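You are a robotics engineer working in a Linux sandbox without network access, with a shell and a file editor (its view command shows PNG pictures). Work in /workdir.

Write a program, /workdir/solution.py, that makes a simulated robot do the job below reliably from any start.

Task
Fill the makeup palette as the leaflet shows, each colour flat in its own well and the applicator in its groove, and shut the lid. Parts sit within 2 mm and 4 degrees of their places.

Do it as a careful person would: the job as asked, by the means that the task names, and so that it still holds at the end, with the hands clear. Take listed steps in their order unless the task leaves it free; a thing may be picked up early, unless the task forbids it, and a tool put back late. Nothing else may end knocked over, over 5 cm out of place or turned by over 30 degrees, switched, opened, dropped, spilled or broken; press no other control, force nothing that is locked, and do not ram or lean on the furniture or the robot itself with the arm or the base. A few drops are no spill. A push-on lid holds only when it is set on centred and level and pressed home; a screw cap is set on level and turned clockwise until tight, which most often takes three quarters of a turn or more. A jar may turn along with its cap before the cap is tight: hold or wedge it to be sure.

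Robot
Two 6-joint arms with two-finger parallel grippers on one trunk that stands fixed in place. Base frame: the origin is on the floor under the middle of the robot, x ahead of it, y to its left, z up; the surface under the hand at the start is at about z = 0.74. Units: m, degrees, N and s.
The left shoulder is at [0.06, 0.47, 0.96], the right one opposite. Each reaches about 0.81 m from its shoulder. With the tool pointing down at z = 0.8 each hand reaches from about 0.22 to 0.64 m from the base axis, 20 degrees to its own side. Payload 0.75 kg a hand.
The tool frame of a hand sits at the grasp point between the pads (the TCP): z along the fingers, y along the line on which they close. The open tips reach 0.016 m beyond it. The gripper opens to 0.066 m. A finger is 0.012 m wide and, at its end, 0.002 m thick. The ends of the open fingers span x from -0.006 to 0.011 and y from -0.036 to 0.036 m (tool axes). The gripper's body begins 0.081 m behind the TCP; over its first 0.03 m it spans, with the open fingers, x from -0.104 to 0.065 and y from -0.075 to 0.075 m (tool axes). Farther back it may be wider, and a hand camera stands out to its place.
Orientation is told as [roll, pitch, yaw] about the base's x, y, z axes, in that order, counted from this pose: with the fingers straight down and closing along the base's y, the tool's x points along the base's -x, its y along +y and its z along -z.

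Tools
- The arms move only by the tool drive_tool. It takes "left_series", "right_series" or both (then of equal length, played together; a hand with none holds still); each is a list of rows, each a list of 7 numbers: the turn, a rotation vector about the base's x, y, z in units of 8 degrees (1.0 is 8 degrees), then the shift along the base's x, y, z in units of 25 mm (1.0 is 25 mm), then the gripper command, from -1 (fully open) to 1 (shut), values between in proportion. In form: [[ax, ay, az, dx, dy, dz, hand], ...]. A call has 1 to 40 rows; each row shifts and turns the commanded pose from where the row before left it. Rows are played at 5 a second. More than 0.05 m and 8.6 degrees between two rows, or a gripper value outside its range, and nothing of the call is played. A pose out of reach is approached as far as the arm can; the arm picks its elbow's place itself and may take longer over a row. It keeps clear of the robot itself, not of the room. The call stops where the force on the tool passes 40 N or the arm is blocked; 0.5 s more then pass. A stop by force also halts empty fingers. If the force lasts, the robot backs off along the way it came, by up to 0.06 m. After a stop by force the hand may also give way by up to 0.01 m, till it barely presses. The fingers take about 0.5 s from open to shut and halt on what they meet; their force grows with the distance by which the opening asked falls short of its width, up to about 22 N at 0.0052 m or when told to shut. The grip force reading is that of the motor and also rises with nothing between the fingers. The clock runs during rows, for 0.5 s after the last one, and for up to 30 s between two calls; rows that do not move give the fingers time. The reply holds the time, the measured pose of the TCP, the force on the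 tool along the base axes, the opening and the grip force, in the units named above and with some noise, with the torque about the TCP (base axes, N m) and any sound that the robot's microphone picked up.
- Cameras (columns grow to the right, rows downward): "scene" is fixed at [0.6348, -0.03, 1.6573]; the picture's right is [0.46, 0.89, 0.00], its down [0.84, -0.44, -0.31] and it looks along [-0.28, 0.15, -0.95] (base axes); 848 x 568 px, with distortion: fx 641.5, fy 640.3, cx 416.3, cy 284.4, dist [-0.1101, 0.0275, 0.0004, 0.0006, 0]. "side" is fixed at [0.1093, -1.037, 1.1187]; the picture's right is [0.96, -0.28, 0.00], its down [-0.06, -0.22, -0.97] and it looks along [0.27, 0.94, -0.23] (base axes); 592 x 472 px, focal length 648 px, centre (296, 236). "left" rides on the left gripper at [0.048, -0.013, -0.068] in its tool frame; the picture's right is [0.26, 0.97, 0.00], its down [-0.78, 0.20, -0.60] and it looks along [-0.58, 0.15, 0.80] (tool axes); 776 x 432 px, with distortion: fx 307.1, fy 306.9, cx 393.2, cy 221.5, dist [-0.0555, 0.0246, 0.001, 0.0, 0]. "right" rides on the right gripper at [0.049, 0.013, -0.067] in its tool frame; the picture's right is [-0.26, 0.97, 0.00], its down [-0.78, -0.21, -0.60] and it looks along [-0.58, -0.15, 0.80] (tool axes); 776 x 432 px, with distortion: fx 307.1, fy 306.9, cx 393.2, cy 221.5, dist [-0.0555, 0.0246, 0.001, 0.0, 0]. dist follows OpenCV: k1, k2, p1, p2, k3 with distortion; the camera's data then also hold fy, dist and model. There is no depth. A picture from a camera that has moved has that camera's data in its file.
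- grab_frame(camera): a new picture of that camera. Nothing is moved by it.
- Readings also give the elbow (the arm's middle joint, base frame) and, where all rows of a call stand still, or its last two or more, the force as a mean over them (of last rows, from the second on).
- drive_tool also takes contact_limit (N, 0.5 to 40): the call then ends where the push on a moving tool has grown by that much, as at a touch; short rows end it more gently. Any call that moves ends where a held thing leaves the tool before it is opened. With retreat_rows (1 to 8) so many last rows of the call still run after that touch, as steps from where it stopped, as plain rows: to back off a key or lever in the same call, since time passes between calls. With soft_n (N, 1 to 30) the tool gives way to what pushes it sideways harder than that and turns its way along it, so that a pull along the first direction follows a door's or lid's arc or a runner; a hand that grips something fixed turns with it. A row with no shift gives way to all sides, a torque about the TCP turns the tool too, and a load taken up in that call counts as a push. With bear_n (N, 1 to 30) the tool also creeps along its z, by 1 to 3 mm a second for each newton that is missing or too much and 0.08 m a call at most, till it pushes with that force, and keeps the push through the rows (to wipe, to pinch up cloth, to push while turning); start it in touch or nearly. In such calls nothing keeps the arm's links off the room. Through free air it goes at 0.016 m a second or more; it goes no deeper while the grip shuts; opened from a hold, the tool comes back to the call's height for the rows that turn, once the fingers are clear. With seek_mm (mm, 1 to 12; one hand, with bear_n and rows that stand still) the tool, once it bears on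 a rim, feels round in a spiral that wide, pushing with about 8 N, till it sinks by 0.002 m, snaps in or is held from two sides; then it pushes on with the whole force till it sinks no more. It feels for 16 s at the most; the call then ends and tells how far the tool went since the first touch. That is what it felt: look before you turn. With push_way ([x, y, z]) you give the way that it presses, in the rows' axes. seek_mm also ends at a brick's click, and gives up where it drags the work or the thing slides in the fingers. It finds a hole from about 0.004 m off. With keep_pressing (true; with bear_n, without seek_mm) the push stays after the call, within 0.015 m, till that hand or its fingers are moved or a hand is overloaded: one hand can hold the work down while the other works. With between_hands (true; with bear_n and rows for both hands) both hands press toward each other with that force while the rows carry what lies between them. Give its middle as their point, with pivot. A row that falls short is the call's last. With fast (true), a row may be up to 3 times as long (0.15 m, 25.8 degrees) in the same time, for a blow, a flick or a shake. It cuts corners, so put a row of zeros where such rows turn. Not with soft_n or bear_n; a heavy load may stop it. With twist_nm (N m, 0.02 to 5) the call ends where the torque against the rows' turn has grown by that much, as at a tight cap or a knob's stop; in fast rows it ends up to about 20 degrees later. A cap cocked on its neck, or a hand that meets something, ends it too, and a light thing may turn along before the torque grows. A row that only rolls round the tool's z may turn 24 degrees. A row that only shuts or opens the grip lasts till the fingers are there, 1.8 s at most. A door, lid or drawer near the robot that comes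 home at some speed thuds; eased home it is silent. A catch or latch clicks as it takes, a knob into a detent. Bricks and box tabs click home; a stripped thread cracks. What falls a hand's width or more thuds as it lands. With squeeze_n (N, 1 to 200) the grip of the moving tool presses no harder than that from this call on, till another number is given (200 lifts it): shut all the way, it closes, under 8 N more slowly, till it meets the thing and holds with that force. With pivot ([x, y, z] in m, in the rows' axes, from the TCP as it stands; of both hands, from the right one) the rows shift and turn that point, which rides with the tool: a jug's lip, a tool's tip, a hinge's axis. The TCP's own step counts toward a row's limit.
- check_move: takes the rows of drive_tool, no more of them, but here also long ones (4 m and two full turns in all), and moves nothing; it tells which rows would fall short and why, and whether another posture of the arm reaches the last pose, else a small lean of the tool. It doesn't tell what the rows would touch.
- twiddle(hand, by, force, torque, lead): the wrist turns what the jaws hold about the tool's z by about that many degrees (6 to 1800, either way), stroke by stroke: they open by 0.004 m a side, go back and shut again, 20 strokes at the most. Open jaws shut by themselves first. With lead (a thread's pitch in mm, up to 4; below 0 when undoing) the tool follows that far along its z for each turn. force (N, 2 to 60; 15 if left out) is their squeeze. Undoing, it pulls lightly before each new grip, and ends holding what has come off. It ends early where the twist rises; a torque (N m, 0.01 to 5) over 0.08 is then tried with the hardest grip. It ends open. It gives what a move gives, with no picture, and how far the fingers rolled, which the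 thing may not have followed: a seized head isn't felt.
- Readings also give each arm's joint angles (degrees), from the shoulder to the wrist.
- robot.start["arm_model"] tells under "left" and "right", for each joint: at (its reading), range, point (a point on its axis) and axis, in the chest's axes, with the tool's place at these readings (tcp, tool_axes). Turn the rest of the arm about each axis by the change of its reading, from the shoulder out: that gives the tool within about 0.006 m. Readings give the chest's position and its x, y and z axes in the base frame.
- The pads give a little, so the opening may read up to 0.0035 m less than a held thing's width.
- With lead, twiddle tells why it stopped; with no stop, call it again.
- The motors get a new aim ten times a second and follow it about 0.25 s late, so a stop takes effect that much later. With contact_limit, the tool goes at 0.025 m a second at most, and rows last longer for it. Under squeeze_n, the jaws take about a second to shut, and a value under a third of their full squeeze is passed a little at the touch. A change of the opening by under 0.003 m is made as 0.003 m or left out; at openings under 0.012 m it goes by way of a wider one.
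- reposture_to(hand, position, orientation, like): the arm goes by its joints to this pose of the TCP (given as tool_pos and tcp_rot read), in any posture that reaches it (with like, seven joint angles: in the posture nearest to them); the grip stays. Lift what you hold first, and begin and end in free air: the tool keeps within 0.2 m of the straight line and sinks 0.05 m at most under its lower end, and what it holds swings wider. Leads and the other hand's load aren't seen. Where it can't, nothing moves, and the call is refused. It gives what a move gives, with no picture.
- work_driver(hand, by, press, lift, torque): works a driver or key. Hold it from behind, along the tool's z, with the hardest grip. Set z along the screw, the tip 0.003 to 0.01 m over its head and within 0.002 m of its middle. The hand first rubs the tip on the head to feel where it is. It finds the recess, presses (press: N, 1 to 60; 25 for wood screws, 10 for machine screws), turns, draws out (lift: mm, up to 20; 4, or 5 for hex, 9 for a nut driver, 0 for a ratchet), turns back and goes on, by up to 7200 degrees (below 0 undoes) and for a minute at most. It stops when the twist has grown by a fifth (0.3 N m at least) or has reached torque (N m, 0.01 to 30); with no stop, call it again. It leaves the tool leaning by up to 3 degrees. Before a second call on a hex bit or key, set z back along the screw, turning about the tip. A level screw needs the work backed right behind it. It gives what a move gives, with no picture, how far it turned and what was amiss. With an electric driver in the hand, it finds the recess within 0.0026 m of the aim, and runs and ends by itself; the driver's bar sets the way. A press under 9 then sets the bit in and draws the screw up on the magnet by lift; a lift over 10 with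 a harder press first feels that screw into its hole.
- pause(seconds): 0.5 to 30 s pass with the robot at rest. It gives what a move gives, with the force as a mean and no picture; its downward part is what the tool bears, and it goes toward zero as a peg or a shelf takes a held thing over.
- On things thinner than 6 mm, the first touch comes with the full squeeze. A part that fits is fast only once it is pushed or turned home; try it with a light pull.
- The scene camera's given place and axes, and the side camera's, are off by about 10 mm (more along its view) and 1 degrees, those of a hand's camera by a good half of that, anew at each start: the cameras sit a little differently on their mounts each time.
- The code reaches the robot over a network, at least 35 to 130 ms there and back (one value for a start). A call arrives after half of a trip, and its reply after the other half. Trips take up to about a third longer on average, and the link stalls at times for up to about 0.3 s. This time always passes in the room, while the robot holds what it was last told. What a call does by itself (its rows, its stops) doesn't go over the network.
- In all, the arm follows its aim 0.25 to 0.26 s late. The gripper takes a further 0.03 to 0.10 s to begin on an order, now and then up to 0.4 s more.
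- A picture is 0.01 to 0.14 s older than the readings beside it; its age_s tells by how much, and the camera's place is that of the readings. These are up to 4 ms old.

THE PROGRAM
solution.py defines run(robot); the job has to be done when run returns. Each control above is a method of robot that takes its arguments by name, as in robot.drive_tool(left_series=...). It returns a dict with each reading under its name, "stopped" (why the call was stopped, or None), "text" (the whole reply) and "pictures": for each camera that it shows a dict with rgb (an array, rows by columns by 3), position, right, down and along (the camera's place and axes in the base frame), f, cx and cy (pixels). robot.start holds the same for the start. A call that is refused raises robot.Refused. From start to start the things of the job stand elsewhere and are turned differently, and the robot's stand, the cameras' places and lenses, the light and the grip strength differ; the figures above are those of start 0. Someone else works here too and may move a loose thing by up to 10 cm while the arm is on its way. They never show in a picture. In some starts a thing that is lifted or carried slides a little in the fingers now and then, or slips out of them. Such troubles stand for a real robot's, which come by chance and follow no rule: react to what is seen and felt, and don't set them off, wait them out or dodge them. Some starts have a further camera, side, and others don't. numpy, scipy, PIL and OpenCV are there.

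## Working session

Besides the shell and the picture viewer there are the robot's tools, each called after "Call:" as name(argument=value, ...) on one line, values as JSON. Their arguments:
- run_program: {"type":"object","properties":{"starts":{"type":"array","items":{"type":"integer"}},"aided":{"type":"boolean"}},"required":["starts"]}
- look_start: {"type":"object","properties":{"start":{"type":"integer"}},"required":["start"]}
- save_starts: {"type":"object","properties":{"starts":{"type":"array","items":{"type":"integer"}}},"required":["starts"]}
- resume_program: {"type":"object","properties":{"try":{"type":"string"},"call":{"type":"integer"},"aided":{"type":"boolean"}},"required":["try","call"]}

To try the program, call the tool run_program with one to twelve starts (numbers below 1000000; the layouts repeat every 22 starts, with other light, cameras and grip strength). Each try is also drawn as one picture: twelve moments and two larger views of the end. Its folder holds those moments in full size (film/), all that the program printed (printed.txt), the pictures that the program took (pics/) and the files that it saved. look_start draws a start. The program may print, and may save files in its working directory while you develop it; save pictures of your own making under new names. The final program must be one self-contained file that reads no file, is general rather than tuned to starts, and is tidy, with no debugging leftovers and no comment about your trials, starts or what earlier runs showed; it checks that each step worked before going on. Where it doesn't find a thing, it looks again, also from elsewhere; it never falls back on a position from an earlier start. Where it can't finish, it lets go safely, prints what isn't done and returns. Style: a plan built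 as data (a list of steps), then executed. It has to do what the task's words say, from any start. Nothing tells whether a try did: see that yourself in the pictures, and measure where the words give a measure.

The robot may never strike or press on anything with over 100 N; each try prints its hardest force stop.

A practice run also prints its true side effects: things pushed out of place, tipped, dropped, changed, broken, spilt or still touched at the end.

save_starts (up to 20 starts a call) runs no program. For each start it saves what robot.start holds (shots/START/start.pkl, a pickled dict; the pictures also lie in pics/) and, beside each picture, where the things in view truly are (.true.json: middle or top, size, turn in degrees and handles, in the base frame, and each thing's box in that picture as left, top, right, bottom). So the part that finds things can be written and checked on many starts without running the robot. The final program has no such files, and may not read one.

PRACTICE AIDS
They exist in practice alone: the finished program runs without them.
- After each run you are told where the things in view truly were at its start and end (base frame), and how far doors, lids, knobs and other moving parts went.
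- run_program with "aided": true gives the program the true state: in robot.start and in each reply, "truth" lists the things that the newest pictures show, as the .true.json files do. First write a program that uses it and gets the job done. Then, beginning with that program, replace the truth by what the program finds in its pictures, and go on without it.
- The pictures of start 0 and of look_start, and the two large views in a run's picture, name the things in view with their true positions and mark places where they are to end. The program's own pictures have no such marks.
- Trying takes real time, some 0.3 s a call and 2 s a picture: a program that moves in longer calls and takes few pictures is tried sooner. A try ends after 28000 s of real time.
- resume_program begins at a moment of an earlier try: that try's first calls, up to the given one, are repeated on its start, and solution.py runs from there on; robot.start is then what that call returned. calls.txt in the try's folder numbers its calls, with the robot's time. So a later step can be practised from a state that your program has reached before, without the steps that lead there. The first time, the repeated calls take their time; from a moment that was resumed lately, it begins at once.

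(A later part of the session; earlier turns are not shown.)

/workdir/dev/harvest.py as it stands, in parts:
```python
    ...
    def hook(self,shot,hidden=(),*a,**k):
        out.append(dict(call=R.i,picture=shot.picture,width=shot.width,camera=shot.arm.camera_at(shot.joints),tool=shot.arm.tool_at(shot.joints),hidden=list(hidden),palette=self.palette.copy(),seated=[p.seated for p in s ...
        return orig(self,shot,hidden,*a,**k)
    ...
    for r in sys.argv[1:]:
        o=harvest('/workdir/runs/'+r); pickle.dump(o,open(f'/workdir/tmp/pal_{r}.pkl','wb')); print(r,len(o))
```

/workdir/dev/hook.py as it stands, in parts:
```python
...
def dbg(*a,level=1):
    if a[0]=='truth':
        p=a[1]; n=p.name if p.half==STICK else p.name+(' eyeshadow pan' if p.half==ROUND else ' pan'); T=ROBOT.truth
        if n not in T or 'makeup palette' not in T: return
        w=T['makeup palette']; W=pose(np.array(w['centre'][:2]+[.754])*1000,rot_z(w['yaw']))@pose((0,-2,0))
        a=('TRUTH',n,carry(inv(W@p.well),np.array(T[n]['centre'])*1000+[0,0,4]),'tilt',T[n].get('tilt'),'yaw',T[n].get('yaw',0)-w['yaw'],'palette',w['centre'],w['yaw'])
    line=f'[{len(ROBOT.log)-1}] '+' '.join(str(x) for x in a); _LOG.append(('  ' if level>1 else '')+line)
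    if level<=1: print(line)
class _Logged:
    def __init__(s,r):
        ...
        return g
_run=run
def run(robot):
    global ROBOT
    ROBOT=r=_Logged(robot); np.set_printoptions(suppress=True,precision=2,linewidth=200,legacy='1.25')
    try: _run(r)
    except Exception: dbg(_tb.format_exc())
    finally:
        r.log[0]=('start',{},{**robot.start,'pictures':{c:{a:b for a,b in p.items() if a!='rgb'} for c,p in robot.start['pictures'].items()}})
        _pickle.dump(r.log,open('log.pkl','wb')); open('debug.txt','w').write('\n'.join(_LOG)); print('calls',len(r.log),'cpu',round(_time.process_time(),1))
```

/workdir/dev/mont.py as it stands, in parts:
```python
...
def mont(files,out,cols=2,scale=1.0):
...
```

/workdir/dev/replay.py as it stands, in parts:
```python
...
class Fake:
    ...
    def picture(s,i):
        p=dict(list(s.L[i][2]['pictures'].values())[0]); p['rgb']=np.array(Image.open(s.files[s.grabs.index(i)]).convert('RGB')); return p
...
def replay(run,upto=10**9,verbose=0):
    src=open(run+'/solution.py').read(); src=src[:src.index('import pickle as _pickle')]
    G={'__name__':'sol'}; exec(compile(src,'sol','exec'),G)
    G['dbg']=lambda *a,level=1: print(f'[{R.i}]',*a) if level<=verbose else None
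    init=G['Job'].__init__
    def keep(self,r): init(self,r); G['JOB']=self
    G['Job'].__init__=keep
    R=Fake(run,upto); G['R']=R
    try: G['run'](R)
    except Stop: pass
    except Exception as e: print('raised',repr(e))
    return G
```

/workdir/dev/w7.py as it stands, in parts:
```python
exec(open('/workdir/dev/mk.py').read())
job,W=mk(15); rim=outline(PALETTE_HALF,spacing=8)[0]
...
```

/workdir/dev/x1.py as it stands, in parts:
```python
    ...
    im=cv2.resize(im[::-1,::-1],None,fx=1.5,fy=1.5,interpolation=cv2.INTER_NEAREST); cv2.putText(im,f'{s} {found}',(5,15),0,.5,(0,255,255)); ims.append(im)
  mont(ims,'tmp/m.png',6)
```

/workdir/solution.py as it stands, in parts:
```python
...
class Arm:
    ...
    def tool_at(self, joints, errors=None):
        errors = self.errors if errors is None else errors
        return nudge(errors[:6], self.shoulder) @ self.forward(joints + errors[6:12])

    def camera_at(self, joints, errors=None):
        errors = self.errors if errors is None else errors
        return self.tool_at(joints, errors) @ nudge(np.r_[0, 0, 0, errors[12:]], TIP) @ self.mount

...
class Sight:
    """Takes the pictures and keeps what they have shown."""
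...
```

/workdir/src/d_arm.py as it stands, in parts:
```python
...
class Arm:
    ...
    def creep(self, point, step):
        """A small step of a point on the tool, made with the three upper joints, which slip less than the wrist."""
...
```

```bash
cd /workdir; cat > build.sh <<'E'
cat src/[a-z]_*.py dev/hook.py > solution.py && python3 -m py_compile solution.py && echo built
E
sh build.sh
```

```text
built
```

Call:
run_program(starts=[0,1,4,15], aided=true)

```text
start 0: the program ran to its end; ended at 1475 s after 681 calls; force stops 0; side effects: none; picture: runs/014_start0/film.png
truly, at the start (base frame, m): makeup palette middle [0.458, -0.007, 0.748], turned -91.0 degrees; white eyeshadow pan middle [0.465, 0.16, 0.76], turned -90.0 degrees; yellow eyeshadow pan middle [0.41, 0.16, 0.76], turned -90.0 degrees; orange eyeshadow pan middle [0.52, 0.215, 0.76], turned -90.0 degrees; red eyeshadow pan middle [0.41, 0.27, 0.76], turned -90.0 degrees; purple eyeshadow pan middle [0.52, 0.16, 0.76], turned -90.0 degrees; blue eyeshadow pan middle [0.465, 0.27, 0.76], turned -90.0 degrees; green eyeshadow pan middle [0.41, 0.215, 0.76], turned -90.0 degrees; brown eyeshadow pan middle [0.52, 0.27, 0.76], turned -90.0 degrees; black eyeshadow pan middle [0.465, 0.215, 0.76], turned -90.0 degrees; highlighter pan middle [0.465, -0.17, 0.76], turned -87.0 degrees; blusher pan middle [0.41, -0.17, 0.76], turned -87.0 degrees; bronzer pan middle [0.52, -0.17, 0.76], turned -87.0 degrees; applicator middle [0.465, -0.235, 0.76], turned 0.0 degrees; palette lid middle [0.563, -0.008, 0.82], turned to 112.8 degrees (shut 0.0, open 115.0); blusher board middle [0.465, -0.195, 0.748], turned -90.0 degrees
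truly, at the end (base frame, m): makeup palette middle [0.458, -0.007, 0.748], turned -91.0 degrees; white eyeshadow pan middle [0.465, 0.16, 0.76], turned -90.0 degrees; yellow eyeshadow pan middle [0.41, 0.16, 0.76], turned -90.0 degrees; orange eyeshadow pan middle [0.52, 0.215, 0.76], turned -90.0 degrees; red eyeshadow pan middle [0.41, 0.27, 0.76], turned -90.0 degrees; purple eyeshadow pan middle [0.52, 0.16, 0.76], turned -90.0 degrees; blue eyeshadow pan middle [0.465, 0.27, 0.76], turned -90.0 degrees; green eyeshadow pan middle [0.41, 0.215, 0.76], turned -90.0 degrees; brown eyeshadow pan middle [0.52, 0.27, 0.76], turned -90.0 degrees; black eyeshadow pan middle [0.465, 0.215, 0.76], turned -90.0 degrees; highlighter pan middle [0.465, -0.17, 0.76], turned -87.0 degrees; blusher pan middle [0.41, -0.17, 0.76], turned -87.0 degrees; bronzer pan middle [0.52, -0.17, 0.76], turned -87.0 degrees; applicator middle [0.465, -0.235, 0.76], turned 0.0 degrees; blue towel middle [0.326, -0.736, 0.745], its own corners [[0.32, -0.791, 0.748], [0.191, -0.905, 0.743], [0.433, -0.907, 0.743], [0.479, -0.609, 0.743]], 72% lying open; eyeshadow board middle [0.465, 0.215, 0.748], turned -90.0 degrees
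truly, parts that move: palette lid turns from 0 (shut) to 115 (open) degrees: 112.8 at the start, 112.8 to 112.8 on the way, 112.8 at the end
e)))])
                                         ^^^^^^^^^
TypeError: The numpy boolean negative, the `-` operator, is not supported, use the `~` operator or the logical_not function instead.

check that every part lies in its place: The numpy boolean negative, the `-` operator, is not supported, use the `~` operator or the logical_not function instead.
[647] scene palette 1.0 [ 0.01  0.02  0.08 -0.07  0.04  0.02]
[647] grasp white left [ 1. 18. 99.] [ 1. 18. -1.] 3.2 [496.11  64.14 756.87]
[653] MISHAP Traceback (most recent call last):
  File "solution.py", line 1547, in carry_out
    step.action()
    ~~~~~~~~~~~^^
  File "solution.py", line 1431, in inspect
    self.fill(part)
    ~~~~~~~~~^^^^^^
  File "solution.py", line 1258, in fill
    self.take(part, grasp.take)
    ~~~~~~~~~^^^^^^^^^^^^^^^^^^
  File "solution.py", line 1327, in take
    missing = arm.sink(point, goal, 1.4, top[2] - goal[2] - 1)
  File "solution.py", line 691, in sink
    self.creep(point, np.r_[missing[:2], -may_drop * np.clip(height, 0, max(1.3, 0.5 * (height - gate)))])
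                                         ^^^^^^^^^
TypeError: The numpy boolean negative, the `-` operator, is not supported, use the `~` operator or the logical_not function instead.

check that every part lies in its place: The numpy boolean negative, the `-` operator, is not supported, use the `~` operator or the logical_not function instead.
[656] scene palette 1.0 [ 0.04  0.01  0.03 -0.07  0.04  0.02]
[656] grasp white left [ 1. 34. 60.] [ 1. 34. -1.] 3.3 [496.11  64.14 756.87]
[661] MISHAP Mishap('the white is not where it was')
check that every part lies in its place: the white is not where it was
[664] scene palette 1.0 [ 0.02  0.01  0.03 -0.07  0.04  0.02]
[664] white None
[665] scene palette 1.0 [ 0.02  0.02  0.07 -0.07  0.04  0.02]
[665] white None
[676] grasp white right [ 1. 34.  5.] [ 1. 34. 29.] 3.8 [496.11  64.14 756.87]
[679] MISHAP Mishap('the white is not where it was')
check that every part lies in its place: the white is not where it was
Not done: put the white in its place; put the yellow in its place; put the orange in its place; put the red in its place; put the purple in its place; put the blue in its place; put the green in its place; put the brown in its place; put the black in its place; put the highlighter in its place; put the blusher in its place; put the bronzer in its place; put the applicator in its place; check that every part lies in its place; shut the lid
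calls 682 cpu 61.7

start 1: the program ran to its end; ended at 2017 s after 750 calls; force stops 0; side effects: none; picture: runs/014_start1/film.png
truly, at the start (base frame, m): makeup palette middle [0.512, -0.095, 0.748], turned -82.0 degrees; white eyeshadow pan middle [0.54, 0.063, 0.76], turned -92.0 degrees; yellow eyeshadow pan middle [0.485, 0.065, 0.76], turned -92.0 degrees; orange eyeshadow pan middle [0.597, 0.116, 0.76], turned -92.0 degrees; red eyeshadow pan middle [0.489, 0.175, 0.76], turned -92.0 degrees; purple eyeshadow pan middle [0.595, 0.061, 0.76], turned -92.0 degrees; blue eyeshadow pan middle [0.544, 0.173, 0.76], turned -92.0 degrees; green eyeshadow pan middle [0.487, 0.12, 0.76], turned -92.0 degrees; brown eyeshadow pan middle [0.599, 0.171, 0.76], turned -92.0 degrees; black eyeshadow pan middle [0.542, 0.118, 0.76], turned -92.0 degrees; highlighter pan middle [0.525, -0.27, 0.76], turned -85.0 degrees; blusher pan middle [0.47, -0.272, 0.76], turned -85.0 degrees; bronzer pan middle [0.58, -0.267, 0.76], turned -85.0 degrees; applicator middle [0.527, -0.334, 0.76], turned 2.0 degrees; eyeshadow board middle [0.542, 0.118, 0.748], turned -92.0 degrees; blusher board middle [0.526, -0.294, 0.748], turned -88.0 degrees
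truly, at the end (base frame, m): makeup palette middle [0.512, -0.095, 0.748], turned -82.0 degrees; white eyeshadow pan middle [0.541, 0.063, 0.76], turned -92.0 degrees; yellow eyeshadow pan middle [0.485, 0.065, 0.76], turned -92.0 degrees; orange eyeshadow pan middle [0.597, 0.116, 0.76], turned -92.0 degrees; red eyeshadow pan middle [0.489, 0.175, 0.76], turned -92.0 degrees; purple eyeshadow pan middle [0.595, 0.061, 0.76], turned -92.0 degrees; blue eyeshadow pan middle [0.544, 0.173, 0.76], turned -92.0 degrees; green eyeshadow pan middle [0.487, 0.12, 0.76], turned -92.0 degrees; brown eyeshadow pan middle [0.599, 0.171, 0.76], turned -92.0 degrees; black eyeshadow pan middle [0.542, 0.118, 0.76], turned -92.0 degrees; highlighter pan middle [0.525, -0.27, 0.76], turned -85.0 degrees; blusher pan middle [0.47, -0.272, 0.76], turned -85.0 degrees; bronzer pan middle [0.58, -0.267, 0.76], turned -85.0 degrees; applicator middle [0.527, -0.334, 0.76], turned 2.0 degrees; blusher board middle [0.526, -0.294, 0.748], turned -88.0 degrees
truly, parts that move: palette lid turns from 0 (shut) to 115 (open) degrees: 112.8 at the start, 112.8 to 112.8 on the way, 112.8 at the end
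]
[735] MISHAP Traceback (most recent call last):
  File "solution.py", line 1547, in carry_out
    step.action()
    ~~~~~~~~~~~^^
  File "solution.py", line 1431, in inspect
    self.fill(part)
    ~~~~~~~~~^^^^^^
  File "solution.py", line 1258, in fill
    self.take(part, grasp.take)
    ~~~~~~~~~^^^^^^^^^^^^^^^^^^
  File "solution.py", line 1327, in take
    missing = arm.sink(point, goal, 1.4, top[2] - goal[2] - 1)
  File "solution.py", line 691, in sink
    self.creep(point, np.r_[missing[:2], -may_drop * np.clip(height, 0, max(1.3, 0.5 * (height - gate)))])
                                         ^^^^^^^^^
TypeError: The numpy boolean negative, the `-` operator, is not supported, use the `~` operator or the logical_not function instead.

check that every part lies in its place: The numpy boolean negative, the `-` operator, is not supported, use the `~` operator or the logical_not function instead.
[739] scene palette 1.0 [0.03 0.01 0.05 0.05 0.02 0.02]
[740] scene palette 1.0 [ 0.02  0.03 -0.01  0.05  0.02  0.01]
[740] grasp white left [ 1. 40.  0.] [  1.  40. -12.] 7.0 [544.5  -22.55 756.82]
[747] MISHAP Traceback (most recent call last):
  File "solution.py", line 1547, in carry_out
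    step.action()
    ~~~~~~~~~~~^^
  File "solution.py", line 1431, in inspect
    self.fill(part)
    ~~~~~~~~~^^^^^^
  File "solution.py", line 1258, in fill
    self.take(part, grasp.take)
    ~~~~~~~~~^^^^^^^^^^^^^^^^^^
  File "solution.py", line 1327, in take
    missing = arm.sink(point, goal, 1.4, top[2] - goal[2] - 1)
  File "solution.py", line 691, in sink
    self.creep(point, np.r_[missing[:2], -may_drop * np.clip(height, 0, max(1.3, 0.5 * (height - gate)))])
                                         ^^^^^^^^^
TypeError: The numpy boolean negative, the `-` operator, is not supported, use the `~` operator or the logical_not function instead.

check that every part lies in its place: The numpy boolean negative, the `-` operator, is not supported, use the `~` operator or the logical_not function instead.
Not done: put the white in its place; put the yellow in its place; put the orange in its place; put the red in its place; put the purple in its place; put the blue in its place; put the green in its place; put the brown in its place; put the black in its place; put the highlighter in its place; put the blusher in its place; put the bronzer in its place; put the applicator in its place; check that every part lies in its place; shut the lid
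calls 751 cpu 236.1

start 4: the program ran to its end; ended at 1227 s after 549 calls; force stops 0; side effects: none; picture: runs/014_start4/film.png
truly, at the start (base frame, m): makeup palette middle [0.478, -0.127, 0.748], turned -171.0 degrees; white eyeshadow pan middle [0.465, 0.01, 0.76], turned -90.0 degrees; yellow eyeshadow pan middle [0.41, 0.01, 0.76], turned -90.0 degrees; orange eyeshadow pan middle [0.52, 0.065, 0.76], turned -90.0 degrees; red eyeshadow pan middle [0.41, 0.12, 0.76], turned -90.0 degrees; purple eyeshadow pan middle [0.52, 0.01, 0.76], turned -90.0 degrees; blue eyeshadow pan middle [0.465, 0.12, 0.76], turned -90.0 degrees; green eyeshadow pan middle [0.41, 0.065, 0.76], turned -90.0 degrees; brown eyeshadow pan middle [0.52, 0.12, 0.76], turned -90.0 degrees; black eyeshadow pan middle [0.465, 0.065, 0.76], turned -90.0 degrees; highlighter pan middle [0.464, -0.307, 0.76], turned -85.0 degrees; blusher pan middle [0.409, -0.31, 0.76], turned -85.0 degrees; bronzer pan middle [0.519, -0.305, 0.76], turned -85.0 degrees; applicator middle [0.467, -0.372, 0.76], turned 2.0 degrees; palette lid middle [0.494, -0.232, 0.82], turned to 113.5 degrees (shut 0.0, open 115.0); eyeshadow board middle [0.465, 0.065, 0.748], turned -90.0 degrees
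truly, at the end (base frame, m): makeup palette middle [0.478, -0.127, 0.748], turned -171.0 degrees; white eyeshadow pan middle [0.465, 0.01, 0.76], turned -90.0 degrees; yellow eyeshadow pan middle [0.41, 0.01, 0.76], turned -90.0 degrees; orange eyeshadow pan middle [0.52, 0.065, 0.76], turned -90.0 degrees; red eyeshadow pan middle [0.411, 0.118, 0.76], turned -89.0 degrees; purple eyeshadow pan middle [0.52, 0.01, 0.76], turned -90.0 degrees; blue eyeshadow pan middle [0.465, 0.12, 0.76], turned -90.0 degrees; green eyeshadow pan middle [0.411, 0.063, 0.76], turned -90.0 degrees; brown eyeshadow pan middle [0.52, 0.12, 0.76], turned -90.0 degrees; black eyeshadow pan middle [0.466, 0.064, 0.76], turned -89.0 degrees; highlighter pan middle [0.464, -0.307, 0.76], turned -85.0 degrees; blusher pan middle [0.409, -0.31, 0.76], turned -85.0 degrees; bronzer pan middle [0.519, -0.305, 0.76], turned -85.0 degrees; applicator middle [0.467, -0.372, 0.76], turned 2.0 degrees; blusher board middle [0.465, -0.332, 0.748], turned -88.0 degrees; palette lid middle [0.494, -0.232, 0.82], turned to 113.5 degrees (shut 0.0, open 115.0)
truly, parts that move: palette lid turns from 0 (shut) to 115 (open) degrees: 113.5 at the start, 113.5 to 113.5 on the way, 113.5 at the end
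s place: the right arm has no clear way
[549] grasp applicator right [  1.  34. 182.] [ 1. 34.  9.] 3.0 [463.18 -72.85 756.8 ]
[549] MISHAP Mishap('the right arm has no clear way')
put the applicator in its place: the right arm has no clear way
[549] grasp applicator right [ 1. 18.  2.] [ 1. 18.  9.] 3.8 [463.18 -72.85 756.8 ]
[549] MISHAP Mishap('the right arm has no clear way')
put the applicator in its place: the right arm has no clear way
[549] grasp applicator right [  1.  26. 182.] [ 1. 26.  9.] 3.8 [463.18 -72.85 756.8 ]
[549] MISHAP Mishap('the right arm has no clear way')
put the applicator in its place: the right arm has no clear way
[549] MISHAP Mishap('the right arm has no clear way')
check that every part lies in its place: the right arm has no clear way
[549] MISHAP Mishap('the right arm has no clear way')
check that every part lies in its place: the right arm has no clear way
[549] MISHAP Mishap('the right arm has no clear way')
check that every part lies in its place: the right arm has no clear way
[549] MISHAP Mishap('the right arm has no clear way')
check that every part lies in its place: the right arm has no clear way
[549] MISHAP Mishap('the right arm has no clear way')
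check that every part lies in its place: the right arm has no clear way
[549] MISHAP Mishap('the right arm has no clear way')
check that every part lies in its place: the right arm has no clear way
[549] MISHAP Mishap('the right arm has no clear way')
clear the hands: the right arm has no clear way
[549] MISHAP Mishap('the right arm has no clear way')
clear the hands: the right arm has no clear way
[549] MISHAP Mishap('the right arm has no clear way')
clear the hands: the right arm has no clear way
[549] MISHAP Mishap('the right arm has no clear way')
clear the hands: the right arm has no clear way
[549] MISHAP Mishap('the right arm has no clear way')
clear the hands: the right arm has no clear way
[549] MISHAP Mishap('the right arm has no clear way')
clear the hands: the right arm has no clear way
Not done: put the white in its place; put the yellow in its place; put the orange in its place; put the red in its place; put the purple in its place; put the blue in its place; put the green in its place; put the brown in its place; put the black in its place; put the highlighter in its place; put the blusher in its place; put the bronzer in its place; put the applicator in its place; check that every part lies in its place; shut the lid; clear the hands
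calls 550 cpu 187.3

start 15: the program ran to its end; ended at 2988 s after 886 calls; force stops 0; side effects: none; picture: runs/014_start15/film.png
truly, at the start (base frame, m): makeup palette middle [0.536, 0.007, 0.748], turned 79.0 degrees; white eyeshadow pan middle [0.515, 0.16, 0.76], turned -90.0 degrees; yellow eyeshadow pan middle [0.46, 0.16, 0.76], turned -90.0 degrees; orange eyeshadow pan middle [0.57, 0.215, 0.76], turned -90.0 degrees; red eyeshadow pan middle [0.46, 0.27, 0.76], turned -90.0 degrees; purple eyeshadow pan middle [0.57, 0.16, 0.76], turned -90.0 degrees; blue eyeshadow pan middle [0.515, 0.27, 0.76], turned -90.0 degrees; green eyeshadow pan middle [0.46, 0.215, 0.76], turned -90.0 degrees; brown eyeshadow pan middle [0.57, 0.27, 0.76], turned -90.0 degrees; black eyeshadow pan middle [0.515, 0.215, 0.76], turned -90.0 degrees; highlighter pan middle [0.525, -0.164, 0.76], turned -85.0 degrees; blusher pan middle [0.47, -0.166, 0.76], turned -85.0 degrees; bronzer pan middle [0.58, -0.162, 0.76], turned -85.0 degrees; applicator middle [0.527, -0.229, 0.76], turned 2.0 degrees; palette lid middle [0.432, 0.027, 0.82], turned to 113.5 degrees (shut 0.0, open 115.0); eyeshadow board middle [0.515, 0.215, 0.748], turned -90.0 degrees
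truly, at the end (base frame, m): makeup palette middle [0.535, 0.007, 0.748], turned 79.0 degrees; white eyeshadow pan middle [0.515, 0.16, 0.76], turned -90.0 degrees; yellow eyeshadow pan middle [0.46, 0.16, 0.76], turned -90.0 degrees; orange eyeshadow pan middle [0.57, 0.215, 0.76], turned -90.0 degrees; red eyeshadow pan middle [0.46, 0.27, 0.76], turned -90.0 degrees; purple eyeshadow pan middle [0.57, 0.16, 0.76], turned -90.0 degrees; blue eyeshadow pan middle [0.515, 0.27, 0.76], turned -90.0 degrees; green eyeshadow pan middle [0.46, 0.215, 0.76], turned -90.0 degrees; brown eyeshadow pan middle [0.569, 0.27, 0.76], turned -90.0 degrees; black eyeshadow pan middle [0.515, 0.215, 0.76], turned -90.0 degrees; highlighter pan middle [0.525, -0.164, 0.76], turned -85.0 degrees; blusher pan middle [0.47, -0.166, 0.76], turned -85.0 degrees; bronzer pan middle [0.578, -0.162, 0.76], turned -85.0 degrees; applicator middle [0.527, -0.229, 0.76], turned 2.0 degrees; blue towel middle [0.376, -0.736, 0.745], its own corners [[0.371, -0.791, 0.748], [0.241, -0.905, 0.743], [0.483, -0.907, 0.743], [0.529, -0.609, 0.743]], 72% lying open; eyeshadow board middle [0.515, 0.215, 0.748], turned -90.0 degrees
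truly, parts that move: palette lid turns from 0 (shut) to 115 (open) degrees: 113.5 at the start, 113.5 to 115 on the way, 115 at the end
nt call last):
  File "solution.py", line 1547, in carry_out
    step.action()
    ~~~~~~~~~~~^^
  File "solution.py", line 1431, in inspect
    self.fill(part)
    ~~~~~~~~~^^^^^^
  File "solution.py", line 1258, in fill
    self.take(part, grasp.take)
    ~~~~~~~~~^^^^^^^^^^^^^^^^^^
  File "solution.py", line 1327, in take
    missing = arm.sink(point, goal, 1.4, top[2] - goal[2] - 1)
  File "solution.py", line 691, in sink
    self.creep(point, np.r_[missing[:2], -may_drop * np.clip(height, 0, max(1.3, 0.5 * (height - gate)))])
                                         ^^^^^^^^^
TypeError: The numpy boolean negative, the `-` operator, is not supported, use the `~` operator or the logical_not function instead.

check that every part lies in its place: The numpy boolean negative, the `-` operator, is not supported, use the `~` operator or the logical_not function instead.
[876] scene palette 1.0 [ 2.7   0.5   0.07 -0.08 -0.03 -0.5 ]
[877] scene palette 1.0 [ 2.71  0.47  0.   -0.08 -0.02 -0.5 ]
[877] grasp white left [  1.  26. 232.] [  1.  26. 240.] 3.9 [290. 120. 748.]
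[883] MISHAP Traceback (most recent call last):
  File "solution.py", line 1547, in carry_out
    step.action()
    ~~~~~~~~~~~^^
  File "solution.py", line 1431, in inspect
    self.fill(part)
    ~~~~~~~~~^^^^^^
  File "solution.py", line 1258, in fill
    self.take(part, grasp.take)
    ~~~~~~~~~^^^^^^^^^^^^^^^^^^
  File "solution.py", line 1327, in take
    missing = arm.sink(point, goal, 1.4, top[2] - goal[2] - 1)
  File "solution.py", line 691, in sink
    self.creep(point, np.r_[missing[:2], -may_drop * np.clip(height, 0, max(1.3, 0.5 * (height - gate)))])
                                         ^^^^^^^^^
TypeError: The numpy boolean negative, the `-` operator, is not supported, use the `~` operator or the logical_not function instead.

check that every part lies in its place: The numpy boolean negative, the `-` operator, is not supported, use the `~` operator or the logical_not function instead.
Not done: bring the palette within reach; put the white in its place; put the yellow in its place; put the orange in its place; put the red in its place; put the purple in its place; put the blue in its place; put the green in its place; put the brown in its place; put the black in its place; put the highlighter in its place; put the blusher in its place; put the bronzer in its place; put the applicator in its place; check that every part lies in its place; shut the lid
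calls 887 cpu 771.5
```

```bash
cd /workdir; python3 - <<'E'
p='src/d_arm.py'; s=open(p).read()
s=s.replace("self.creep(point, np.r_[missing[:2], -may_drop * np.clip(height, 0, max(1.3, 0.5 * (height - gate)))])","drop = np.clip(height, 0, max(1.3, 0.5 * (height - gate))) if may_drop else 0\n            self.creep(point, np.r_[missing[:2], -drop])")
open(p,'w').write(s)
p='dev/hook.py'; s=open(p).read()
s=s.replace("    if level<=1: print(line)\n","    if a[0]=='MISHAP' and 'Traceback' in a[1]: print(line); raise SystemExit\n")
s=s.replace("except Exception: dbg(_tb.format_exc())","except SystemExit: pass\n    except Exception: dbg(_tb.format_exc())")
open(p,'w').write(s)
E
for s in 0 1 4 15; do echo == $s; grep "MISHAP Mishap" runs/014_start$s/debug.txt | sed 's/.*Mishap(//' | sort | uniq -c | sort -rn | head -12; done; head -40 runs/014_start0/debug.txt | cut -c1-200
```

```text
== 0
      6 'the white is not where it was')
      2 'the black is not where it was')
      1 'the black has moved')
== 1
      2 'the black is not where it was')
== 4
     24 'the right arm has no clear way')
== 15
      1 'the left arm fell short')
  [5] palette fit 1.0 314
[5] scene palette 1.0 None
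  [5] white [454.8  148.68 764.  ]
  [5] yellow [399.73 148.74 764.  ]
  [5] orange [509.68 203.73 764.  ]
  [5] red [399.78 258.58 764.  ]
  [5] purple [509.51 148.68 764.  ]
  [5] blue [454.72 258.6  764.  ]
  [5] green [399.77 203.72 764.  ]
  [5] brown [509.34 258.69 764.  ]
  [5] black [454.46 203.84 764.  ]
  [5] highlighter [ 454.82 -181.12  764.  ]
  [5] blusher [ 399.76 -181.16  764.  ]
  [5] bronzer [ 509.58 -181.44  764.  ]
  [5] applicator [ 454.21 -246.3   764.  ]
  [5] hover right (True, 26, 0) [0. 0. 0.] 0.9
[12] mount [0.95, 0.95, 0.95, 0.57, 0.95, 0.57] [ 5.7   1.89  8.57 -0.36  0.33 -0.44]
  [12] palette fit 0.19 62
  [12] palette fit 1.0 377
[12] palette 1.0 377 [-18.01   2.15   0.1    0.03  -0.     0.48]
  [12] hover right (True, 12, 270) [0. 0. 0.] 1.4
  [14] palette fit 0.99 407
  [14] palette 0.99 407 [-0.66  0.35 -0.04 -0.01 -0.01  0.08]
  [14] hover right (True, 38, 330) [0. 0. 0.] 1.5
  [16] palette fit 0.97 298
[16] palette 0.97 298 [ 1.97  1.93 -0.23 -0.06 -0.01 -0.03]
  [16] hover left (True, 26, 0) [0. 0. 0.] 0.9
[25] mount [0.98, 0.98, 0.98, 0.98, 0.98, 0.98] [3.03 0.37 0.05 0.25 0.07 0.06]
  [25] palette fit 0.36 116
  [25] palette fit 0.99 346
[25] palette 0.99 346 [ 2.1   2.03  0.26  0.05 -0.02 -0.25]
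  [25] hover left (True, 12, 90) [0. 0. 0.] 1.4
  [27] palette fit 0.99 420
  [27] palette 0.99 420 [ 0.59  0.75 -0.15  0.07 -0.04  0.  ]
  [27] hover left (True, 38, 0) [0. 0. 0.] 1.5
  [29] palette fit 0.95 307
  [29] palette 0.95 307 [-0.41 -0.31 -0.07  0.    0.03 -0.1 ]
  [32] palette fit 1.0 314
[32] scene palette 1.0 [14.39 -6.95  0.22 -0.22 -0.21 -0.16]
  [32] white [461.33 163.08 764.  ]
```

```bash
cd /workdir; grep -B5 "MISHAP Mishap" runs/014_start0/debug.txt | cut -c1-220 | head -70;  grep -B6 "MISHAP Mishap" runs/014_start1/debug.txt | cut -c1-220; grep -B3 -m1 "no clear way" runs/014_start4/debug.txt | cut -c1-200; grep -B4 "fell short" runs/014_start15/debug.txt | cut -c1-300; grep -m6 -A3 "shift" runs/014_start15/debug.txt | cut -c1-200 | head -12
```

```text
                                         ^^^^^^^^^
TypeError: The numpy boolean negative, the `-` operator, is not supported, use the `~` operator or the logical_not function instead.

[39] grasp white left [ 1. 34. 60.] [ 1. 34. -1.] 0.7 [496.11  64.14 756.87]
  [42] part white 1.0 found [-0.19 -0.48 -0.7 ] lean 0.0 residual [ 0.06 -0.   -0.49  0.1  -0.01 -0.03] z 764.0
[44] MISHAP Mishap('the white is not where it was')
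--
[47] white None
  [47] hover left (True, 34, 240) [0. 0. 0.] 0.7
  [51] hover left (True, 34, 240) [0. 0. 0.] 0.5
  [54] hover right (True, 34, 330) [0. 0. 0.] 0.7
[58] grasp white left [  1.  34. 314.] [ 1. 34. -1.] 1.9 [496.11  64.14 756.87]
[63] MISHAP Mishap('the white is not where it was')
--
                                         ^^^^^^^^^
TypeError: The numpy boolean negative, the `-` operator, is not supported, use the `~` operator or the logical_not function instead.

[396] grasp black left [ 1. 34. 80.] [ 1. 34.  9.] 0.5 [423.34  -7.08 756.83]
  [399] part black 1.0 found [ 0.05 -0.72 -0.91] lean 0.0 residual [ 0.11  0.04 -0.85 -0.02  0.14 -0.03] z 763.9
[401] MISHAP Mishap('the black is not where it was')
--

[418] grasp black left [  1.  34. 292.] [  1.  34. -91.] 0.7 [423.34  -7.08 756.83]
[421] part black 0.58 found [-0.09 -0.4   1.69] lean 0.0 residual [ 0.08  0.21  1.73  0.13  0.04 -0.02] z 764.1
[423] moved part [-49.19 -49.47  -2.43   0.69   0.75   0.02]
[423] part black 0.61 found [-49.   -49.13  -1.98] lean 0.1 residual [-0.99 -1.42 -2.15  0.61  0.81  4.63] z 763.9
[423] MISHAP Mishap('the black has moved')
[424] grasp black left [  1.  26. 205.] [  1.  26. 249.] 1.1 [423.34  -7.08 756.83]
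[427] MISHAP Mishap('the black is not where it was')
--

  [619] palette fit 1.0 310
[619] scene palette 1.0 [ 0.01  0.01  0.02 -0.07  0.04  0.02]
[619] grasp white left [  1.  26. 102.] [ 1. 26. -1.] 2.3 [496.11  64.14 756.87]
  [622] part white 1.0 found [ 0.26 -0.28 -1.38] lean 0.0 residual [ 0.15 -0.05 -1.3   0.17 -0.06 -0.11] z 763.9
[624] MISHAP Mishap('the white is not where it was')
--
  [628] palette fit 1.0 310
[628] scene palette 1.0 [ 0.03  0.01  0.05 -0.07  0.04  0.02]
[628] white None
  [628] hover left (True, 34, 240) [0. 0. 0.] 0.7
[632] grasp white left [  1.  26. 138.] [ 1. 26. -1.] 3.1 [496.11  64.14 756.87]
[635] MISHAP Mishap('the white is not where it was')
--

  [656] palette fit 1.0 310
[656] scene palette 1.0 [ 0.04  0.01  0.03 -0.07  0.04  0.02]
[656] grasp white left [ 1. 34. 60.] [ 1. 34. -1.] 3.3 [496.11  64.14 756.87]
  [659] part white 1.0 found [-0.76  0.23 -0.55] lean 0.0 residual [ 0.07 -0.01 -0.68  0.1  -0.02 -0.04] z 764.0
[661] MISHAP Mishap('the white is not where it was')
--
[665] white None
  [665] hover left (True, 34, 240) [0. 0. 0.] 0.7
  [669] hover left (True, 34, 240) [0. 0. 0.] 0.5
  [672] hover right (True, 34, 330) [0. 0. 0.] 0.7
[676] grasp white right [ 1. 34.  5.] [ 1. 34. 29.] 3.8 [496.11  64.14 756.87]
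[679] MISHAP Mishap('the white is not where it was')
  File "solution.py", line 691, in sink
    self.creep(point, np.r_[missing[:2], -may_drop * np.clip(height, 0, max(1.3, 0.5 * (height - gate)))])
                                         ^^^^^^^^^
TypeError: The numpy boolean negative, the `-` operator, is not supported, use the `~` operator or the logical_not function instead.

[458] grasp black left [ 1. 40. 30.] [  1.  40. -42.] 3.1 [ 483.66 -104.2   756.92]
[461] MISHAP Mishap('the black is not where it was')
  [464] palette fit 1.0 494
[464] scene palette 1.0 [ 0.03  0.01  0.04  0.06  0.02 -0.  ]
  [464] black [608.19  35.1  764.  ]
  [465] palette fit 1.0 494
[465] scene palette 1.0 [-0.02 -0.01  0.03  0.05  0.02  0.01]
[465] grasp black left [  1.  40. 290.] [  1.  40. -72.] 7.7 [ 483.66 -104.2   756.92]
[469] MISHAP Mishap('the black is not where it was')
TypeError: The numpy boolean negative, the `-` operator, is not supported, use the `~` operator or the logical_not function instead.

[549] grasp bronzer right [ 1. 26. 95.] [   1.   26. -171.] 1.3 [ 410.07 -109.66  756.62]
[549] MISHAP Mishap('the right arm has no clear way')
  [828] palette fit 0.32 189
  [828] palette fit 1.0 455
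[828] scene palette 1.0 [ 2.71  0.48  0.04 -0.08 -0.03 -0.49]
[828] grasp white left [  1.  34. 305.] [  1.  34. 250.] 2.6 [290. 120. 748.]
[830] MISHAP Mishap('the left arm fell short')
[40] shift [-7.71 39.25  0.06 -0.    0.    0.  ] [491.71   8.99] 5.9 [58.  26.  -3.5] left (True, 34, 180)
  [44] palette fit 0.9 159
  [44] palette 0.9 159 [-0.77 -0.52 -0.12  0.14  0.    0.14]
  [46] palette fit 0.78 119
--
[48] shift [-7.62 39.27  0.01  0.   -0.   -0.  ] [492.06   6.52] 6.0 [58.  26.  -3.5] left (True, 34, 180)
  [51] palette fit 0.89 190
  [51] palette 0.89 190 [ 1.25  0.01  0.64 -0.07  0.53  0.08]
  [53] palette fit 0.8 132
--
[55] shift [-7.7  39.25  0.2   0.    0.   -0.  ] [492.07   6.87] 5.7 [58.  26.  -3.5] left (True, 34, 180)
  [58] palette fit 0.9 199
```

```bash
cd /workdir; cat > dev/pic.py <<'E'
"""pic.py run:call ... -> montage of the pictures of these calls"""
import sys; sys.path.append('/workdir/dev'); from replay import *; from mont import mont; import cv2
ims=[]
for a in sys.argv[1:]:
    if a.isdigit(): call=int(a)
    else: run,call=a.split(':'); call=int(call); R=Fake('/workdir/runs/'+run,0)
    call=max(i for i in R.grabs if i<=call); im=R.picture(call)['rgb'][:,:,::-1].copy(); f=520/im.shape[1]
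    im=cv2.resize(im,None,fx=f,fy=f,interpolation=cv2.INTER_AREA); cv2.putText(im,f'{run}:{call}',(5,15),0,.5,(0,255,255)); ims.append(im)
mont(ims,'tmp/m.png',3)
E
python3 dev/pic.py 014_start0:44 63 401 421 423 624 014_start1:461 469 014_start0:42
```

```text
(no output)
```

View /workdir/tmp/m.png

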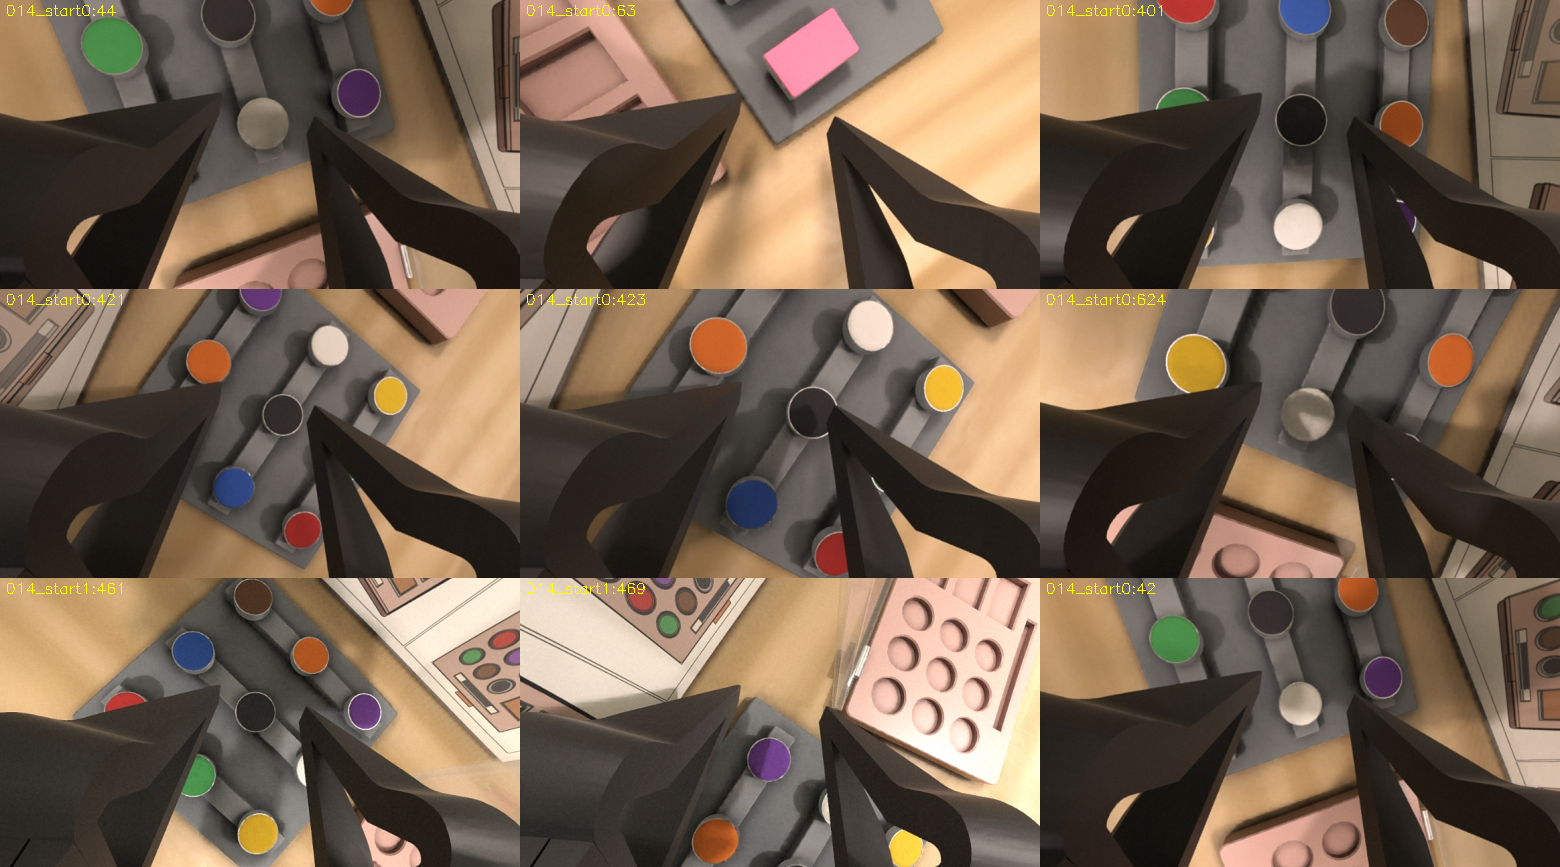

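```bash
cd /workdir; cat dev/harvest.py; ls -la tmp/*.pkl 2>/dev/null; df -h /workdir | tail -1; free -g | head -2; du -sh runs
```

```text
"""harvest RUN: replays a try and pickles the inputs of each see_palette call (camera pose, hidden hulls, parts)."""
import sys; sys.path.append('/workdir/dev'); import replay as rp, pickle, numpy as np, copy
def harvest(run):
    src=open(run+'/solution.py').read(); src=src[:src.index('import pickle as _pickle')]
    G={'__name__':'sol'}; exec(compile(src,'sol','exec'),G); G['dbg']=lambda *a,level=1:None
    R=rp.Fake(run,10**9); out=[]; orig=G['Sight'].see_palette
    def hook(self,shot,hidden=(),*a,**k):
        out.append(dict(call=R.i,picture=shot.picture,width=shot.width,camera=shot.arm.camera_at(shot.joints),tool=shot.arm.tool_at(shot.joints),hidden=list(hidden),palette=self.palette.copy(),seated=[p.seated for p in self.parts],gain=self.gains.get(shot.arm.name,np.ones(3)),arm=shot.arm.name))
        return orig(self,shot,hidden,*a,**k)
    G['Sight'].see_palette=hook
    try: G['run'](R)
    except rp.Stop: pass
    except Exception as e: print('raised',repr(e))
    return out
if __name__=='__main__':
    for r in sys.argv[1:]:
        o=harvest('/workdir/runs/'+r); pickle.dump(o,open(f'/workdir/tmp/pal_{r}.pkl','wb')); print(r,len(o))
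-rw-r--r-- 1 agent agent 80467813 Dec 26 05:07 tmp/av.pkl
-rw-r--r-- 1 agent agent     1151 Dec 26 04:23 tmp/mounts.pkl
-rw-r--r-- 1 agent agent   211429 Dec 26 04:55 tmp/moves.pkl
-rw-r--r-- 1 agent agent 58512800 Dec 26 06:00 tmp/pal_012_start0.pkl
-rw-r--r-- 1 agent agent 26216005 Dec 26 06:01 tmp/pal_012_start2.pkl
-rw-r--r-- 1 agent agent 32563209 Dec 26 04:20 tmp/palfits.pkl
-rw-r--r-- 1 agent agent 32563209 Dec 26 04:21 tmp/palfits2.pkl
-rw-r--r-- 1 agent agent   149818 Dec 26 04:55 tmp/tau.pkl
/dev/vda        252G  2.7G   79G   4% /
               total        used        free      shared  buff/cache   available
Mem:               3           0           3           0           0           3
804M	runs
```

```bash
cd /workdir; cat > dev/harvest2.py <<'E'
"""harvest2 RUN: replays a try and saves, for each hand picture, the camera pose and so on (states.pkl)."""
import sys; sys.path.append('/workdir/dev'); import replay as rp, pickle, numpy as np, traceback, types
def harvest(run):
    src=open(run+'/solution.py').read(); src=src[:src.index('import pickle as _pickle')]
    G={'__name__':'sol'}; exec(compile(src,'sol','exec'),G); G['dbg']=lambda *a,level=1:None; G['_tb']=traceback; G['ROBOT']=types.SimpleNamespace(truth={}); G['print']=lambda *a:None
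    R=rp.Fake(run,10**9); out={}; orig=G['Sight'].shoot
    def hook(self,arm):
        shot=orig(self,arm)
        out[R.i]=dict(width=shot.width,camera=arm.camera_at(shot.joints),tool=arm.tool_at(shot.joints),palette=self.palette.copy(),seated=[p.seated for p in self.parts],poses=[p.pose for p in self.parts],gain=self.gains.get(arm.name),arm=arm.name)
        return shot
    G['Sight'].shoot=hook
    try: G['run'](R)
    except rp.Stop: pass
    except Exception as e: print('raised',repr(e))
    return out
for r in sys.argv[1:]:
    o=harvest('/workdir/runs/'+r); pickle.dump(o,open(f'/workdir/runs/{r}/states.pkl','wb')); print(r,len(o))
E
python3 - <<'E'
p='dev/hook.py'; s=open(p).read()
s=s.replace("_run=run\n",'''_STATES={}; _shoot=Sight.shoot
def _hook(self,arm):
    shot=_shoot(self,arm)
    _STATES[len(ROBOT.log)-1]=dict(width=shot.width,camera=arm.camera_at(shot.joints),tool=arm.tool_at(shot.joints),palette=None if self.palette is None else self.palette.copy(),seated=[p.seated for p in self.parts],poses=[p.pose for p in self.parts],gain=self.gains.get(arm.name),arm=arm.name)
    return shot
Sight.shoot=_hook
_run=run
''').replace("_pickle.dump(r.log,open('log.pkl','wb'));","_pickle.dump(r.log,open('log.pkl','wb')); _pickle.dump(_STATES,open('states.pkl','wb'));")
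open(p,'w').write(s)
p='dev/replay.py'; s=open(p).read()
s=s.replace("    init=G['Job'].__init__","    import traceback,types; G['_tb']=traceback; G['ROBOT']=types.SimpleNamespace(truth={}); G['print']=lambda *a:None\n    init=G['Job'].__init__")
open(p,'w').write(s)
E
export OMP_NUM_THREADS=1 OPENBLAS_NUM_THREADS=1
(python3 dev/harvest2.py 014_start0 014_start4 012_start0 012_start2 > tmp/a.txt 2>&1 & timeout 560 python3 dev/harvest2.py 014_start1 > tmp/b.txt 2>&1; wait); cat tmp/a.txt tmp/b.txt
```

```text
014_start0 183
014_start4 142
012_start0 88
012_start2 56
014_start1 176
```

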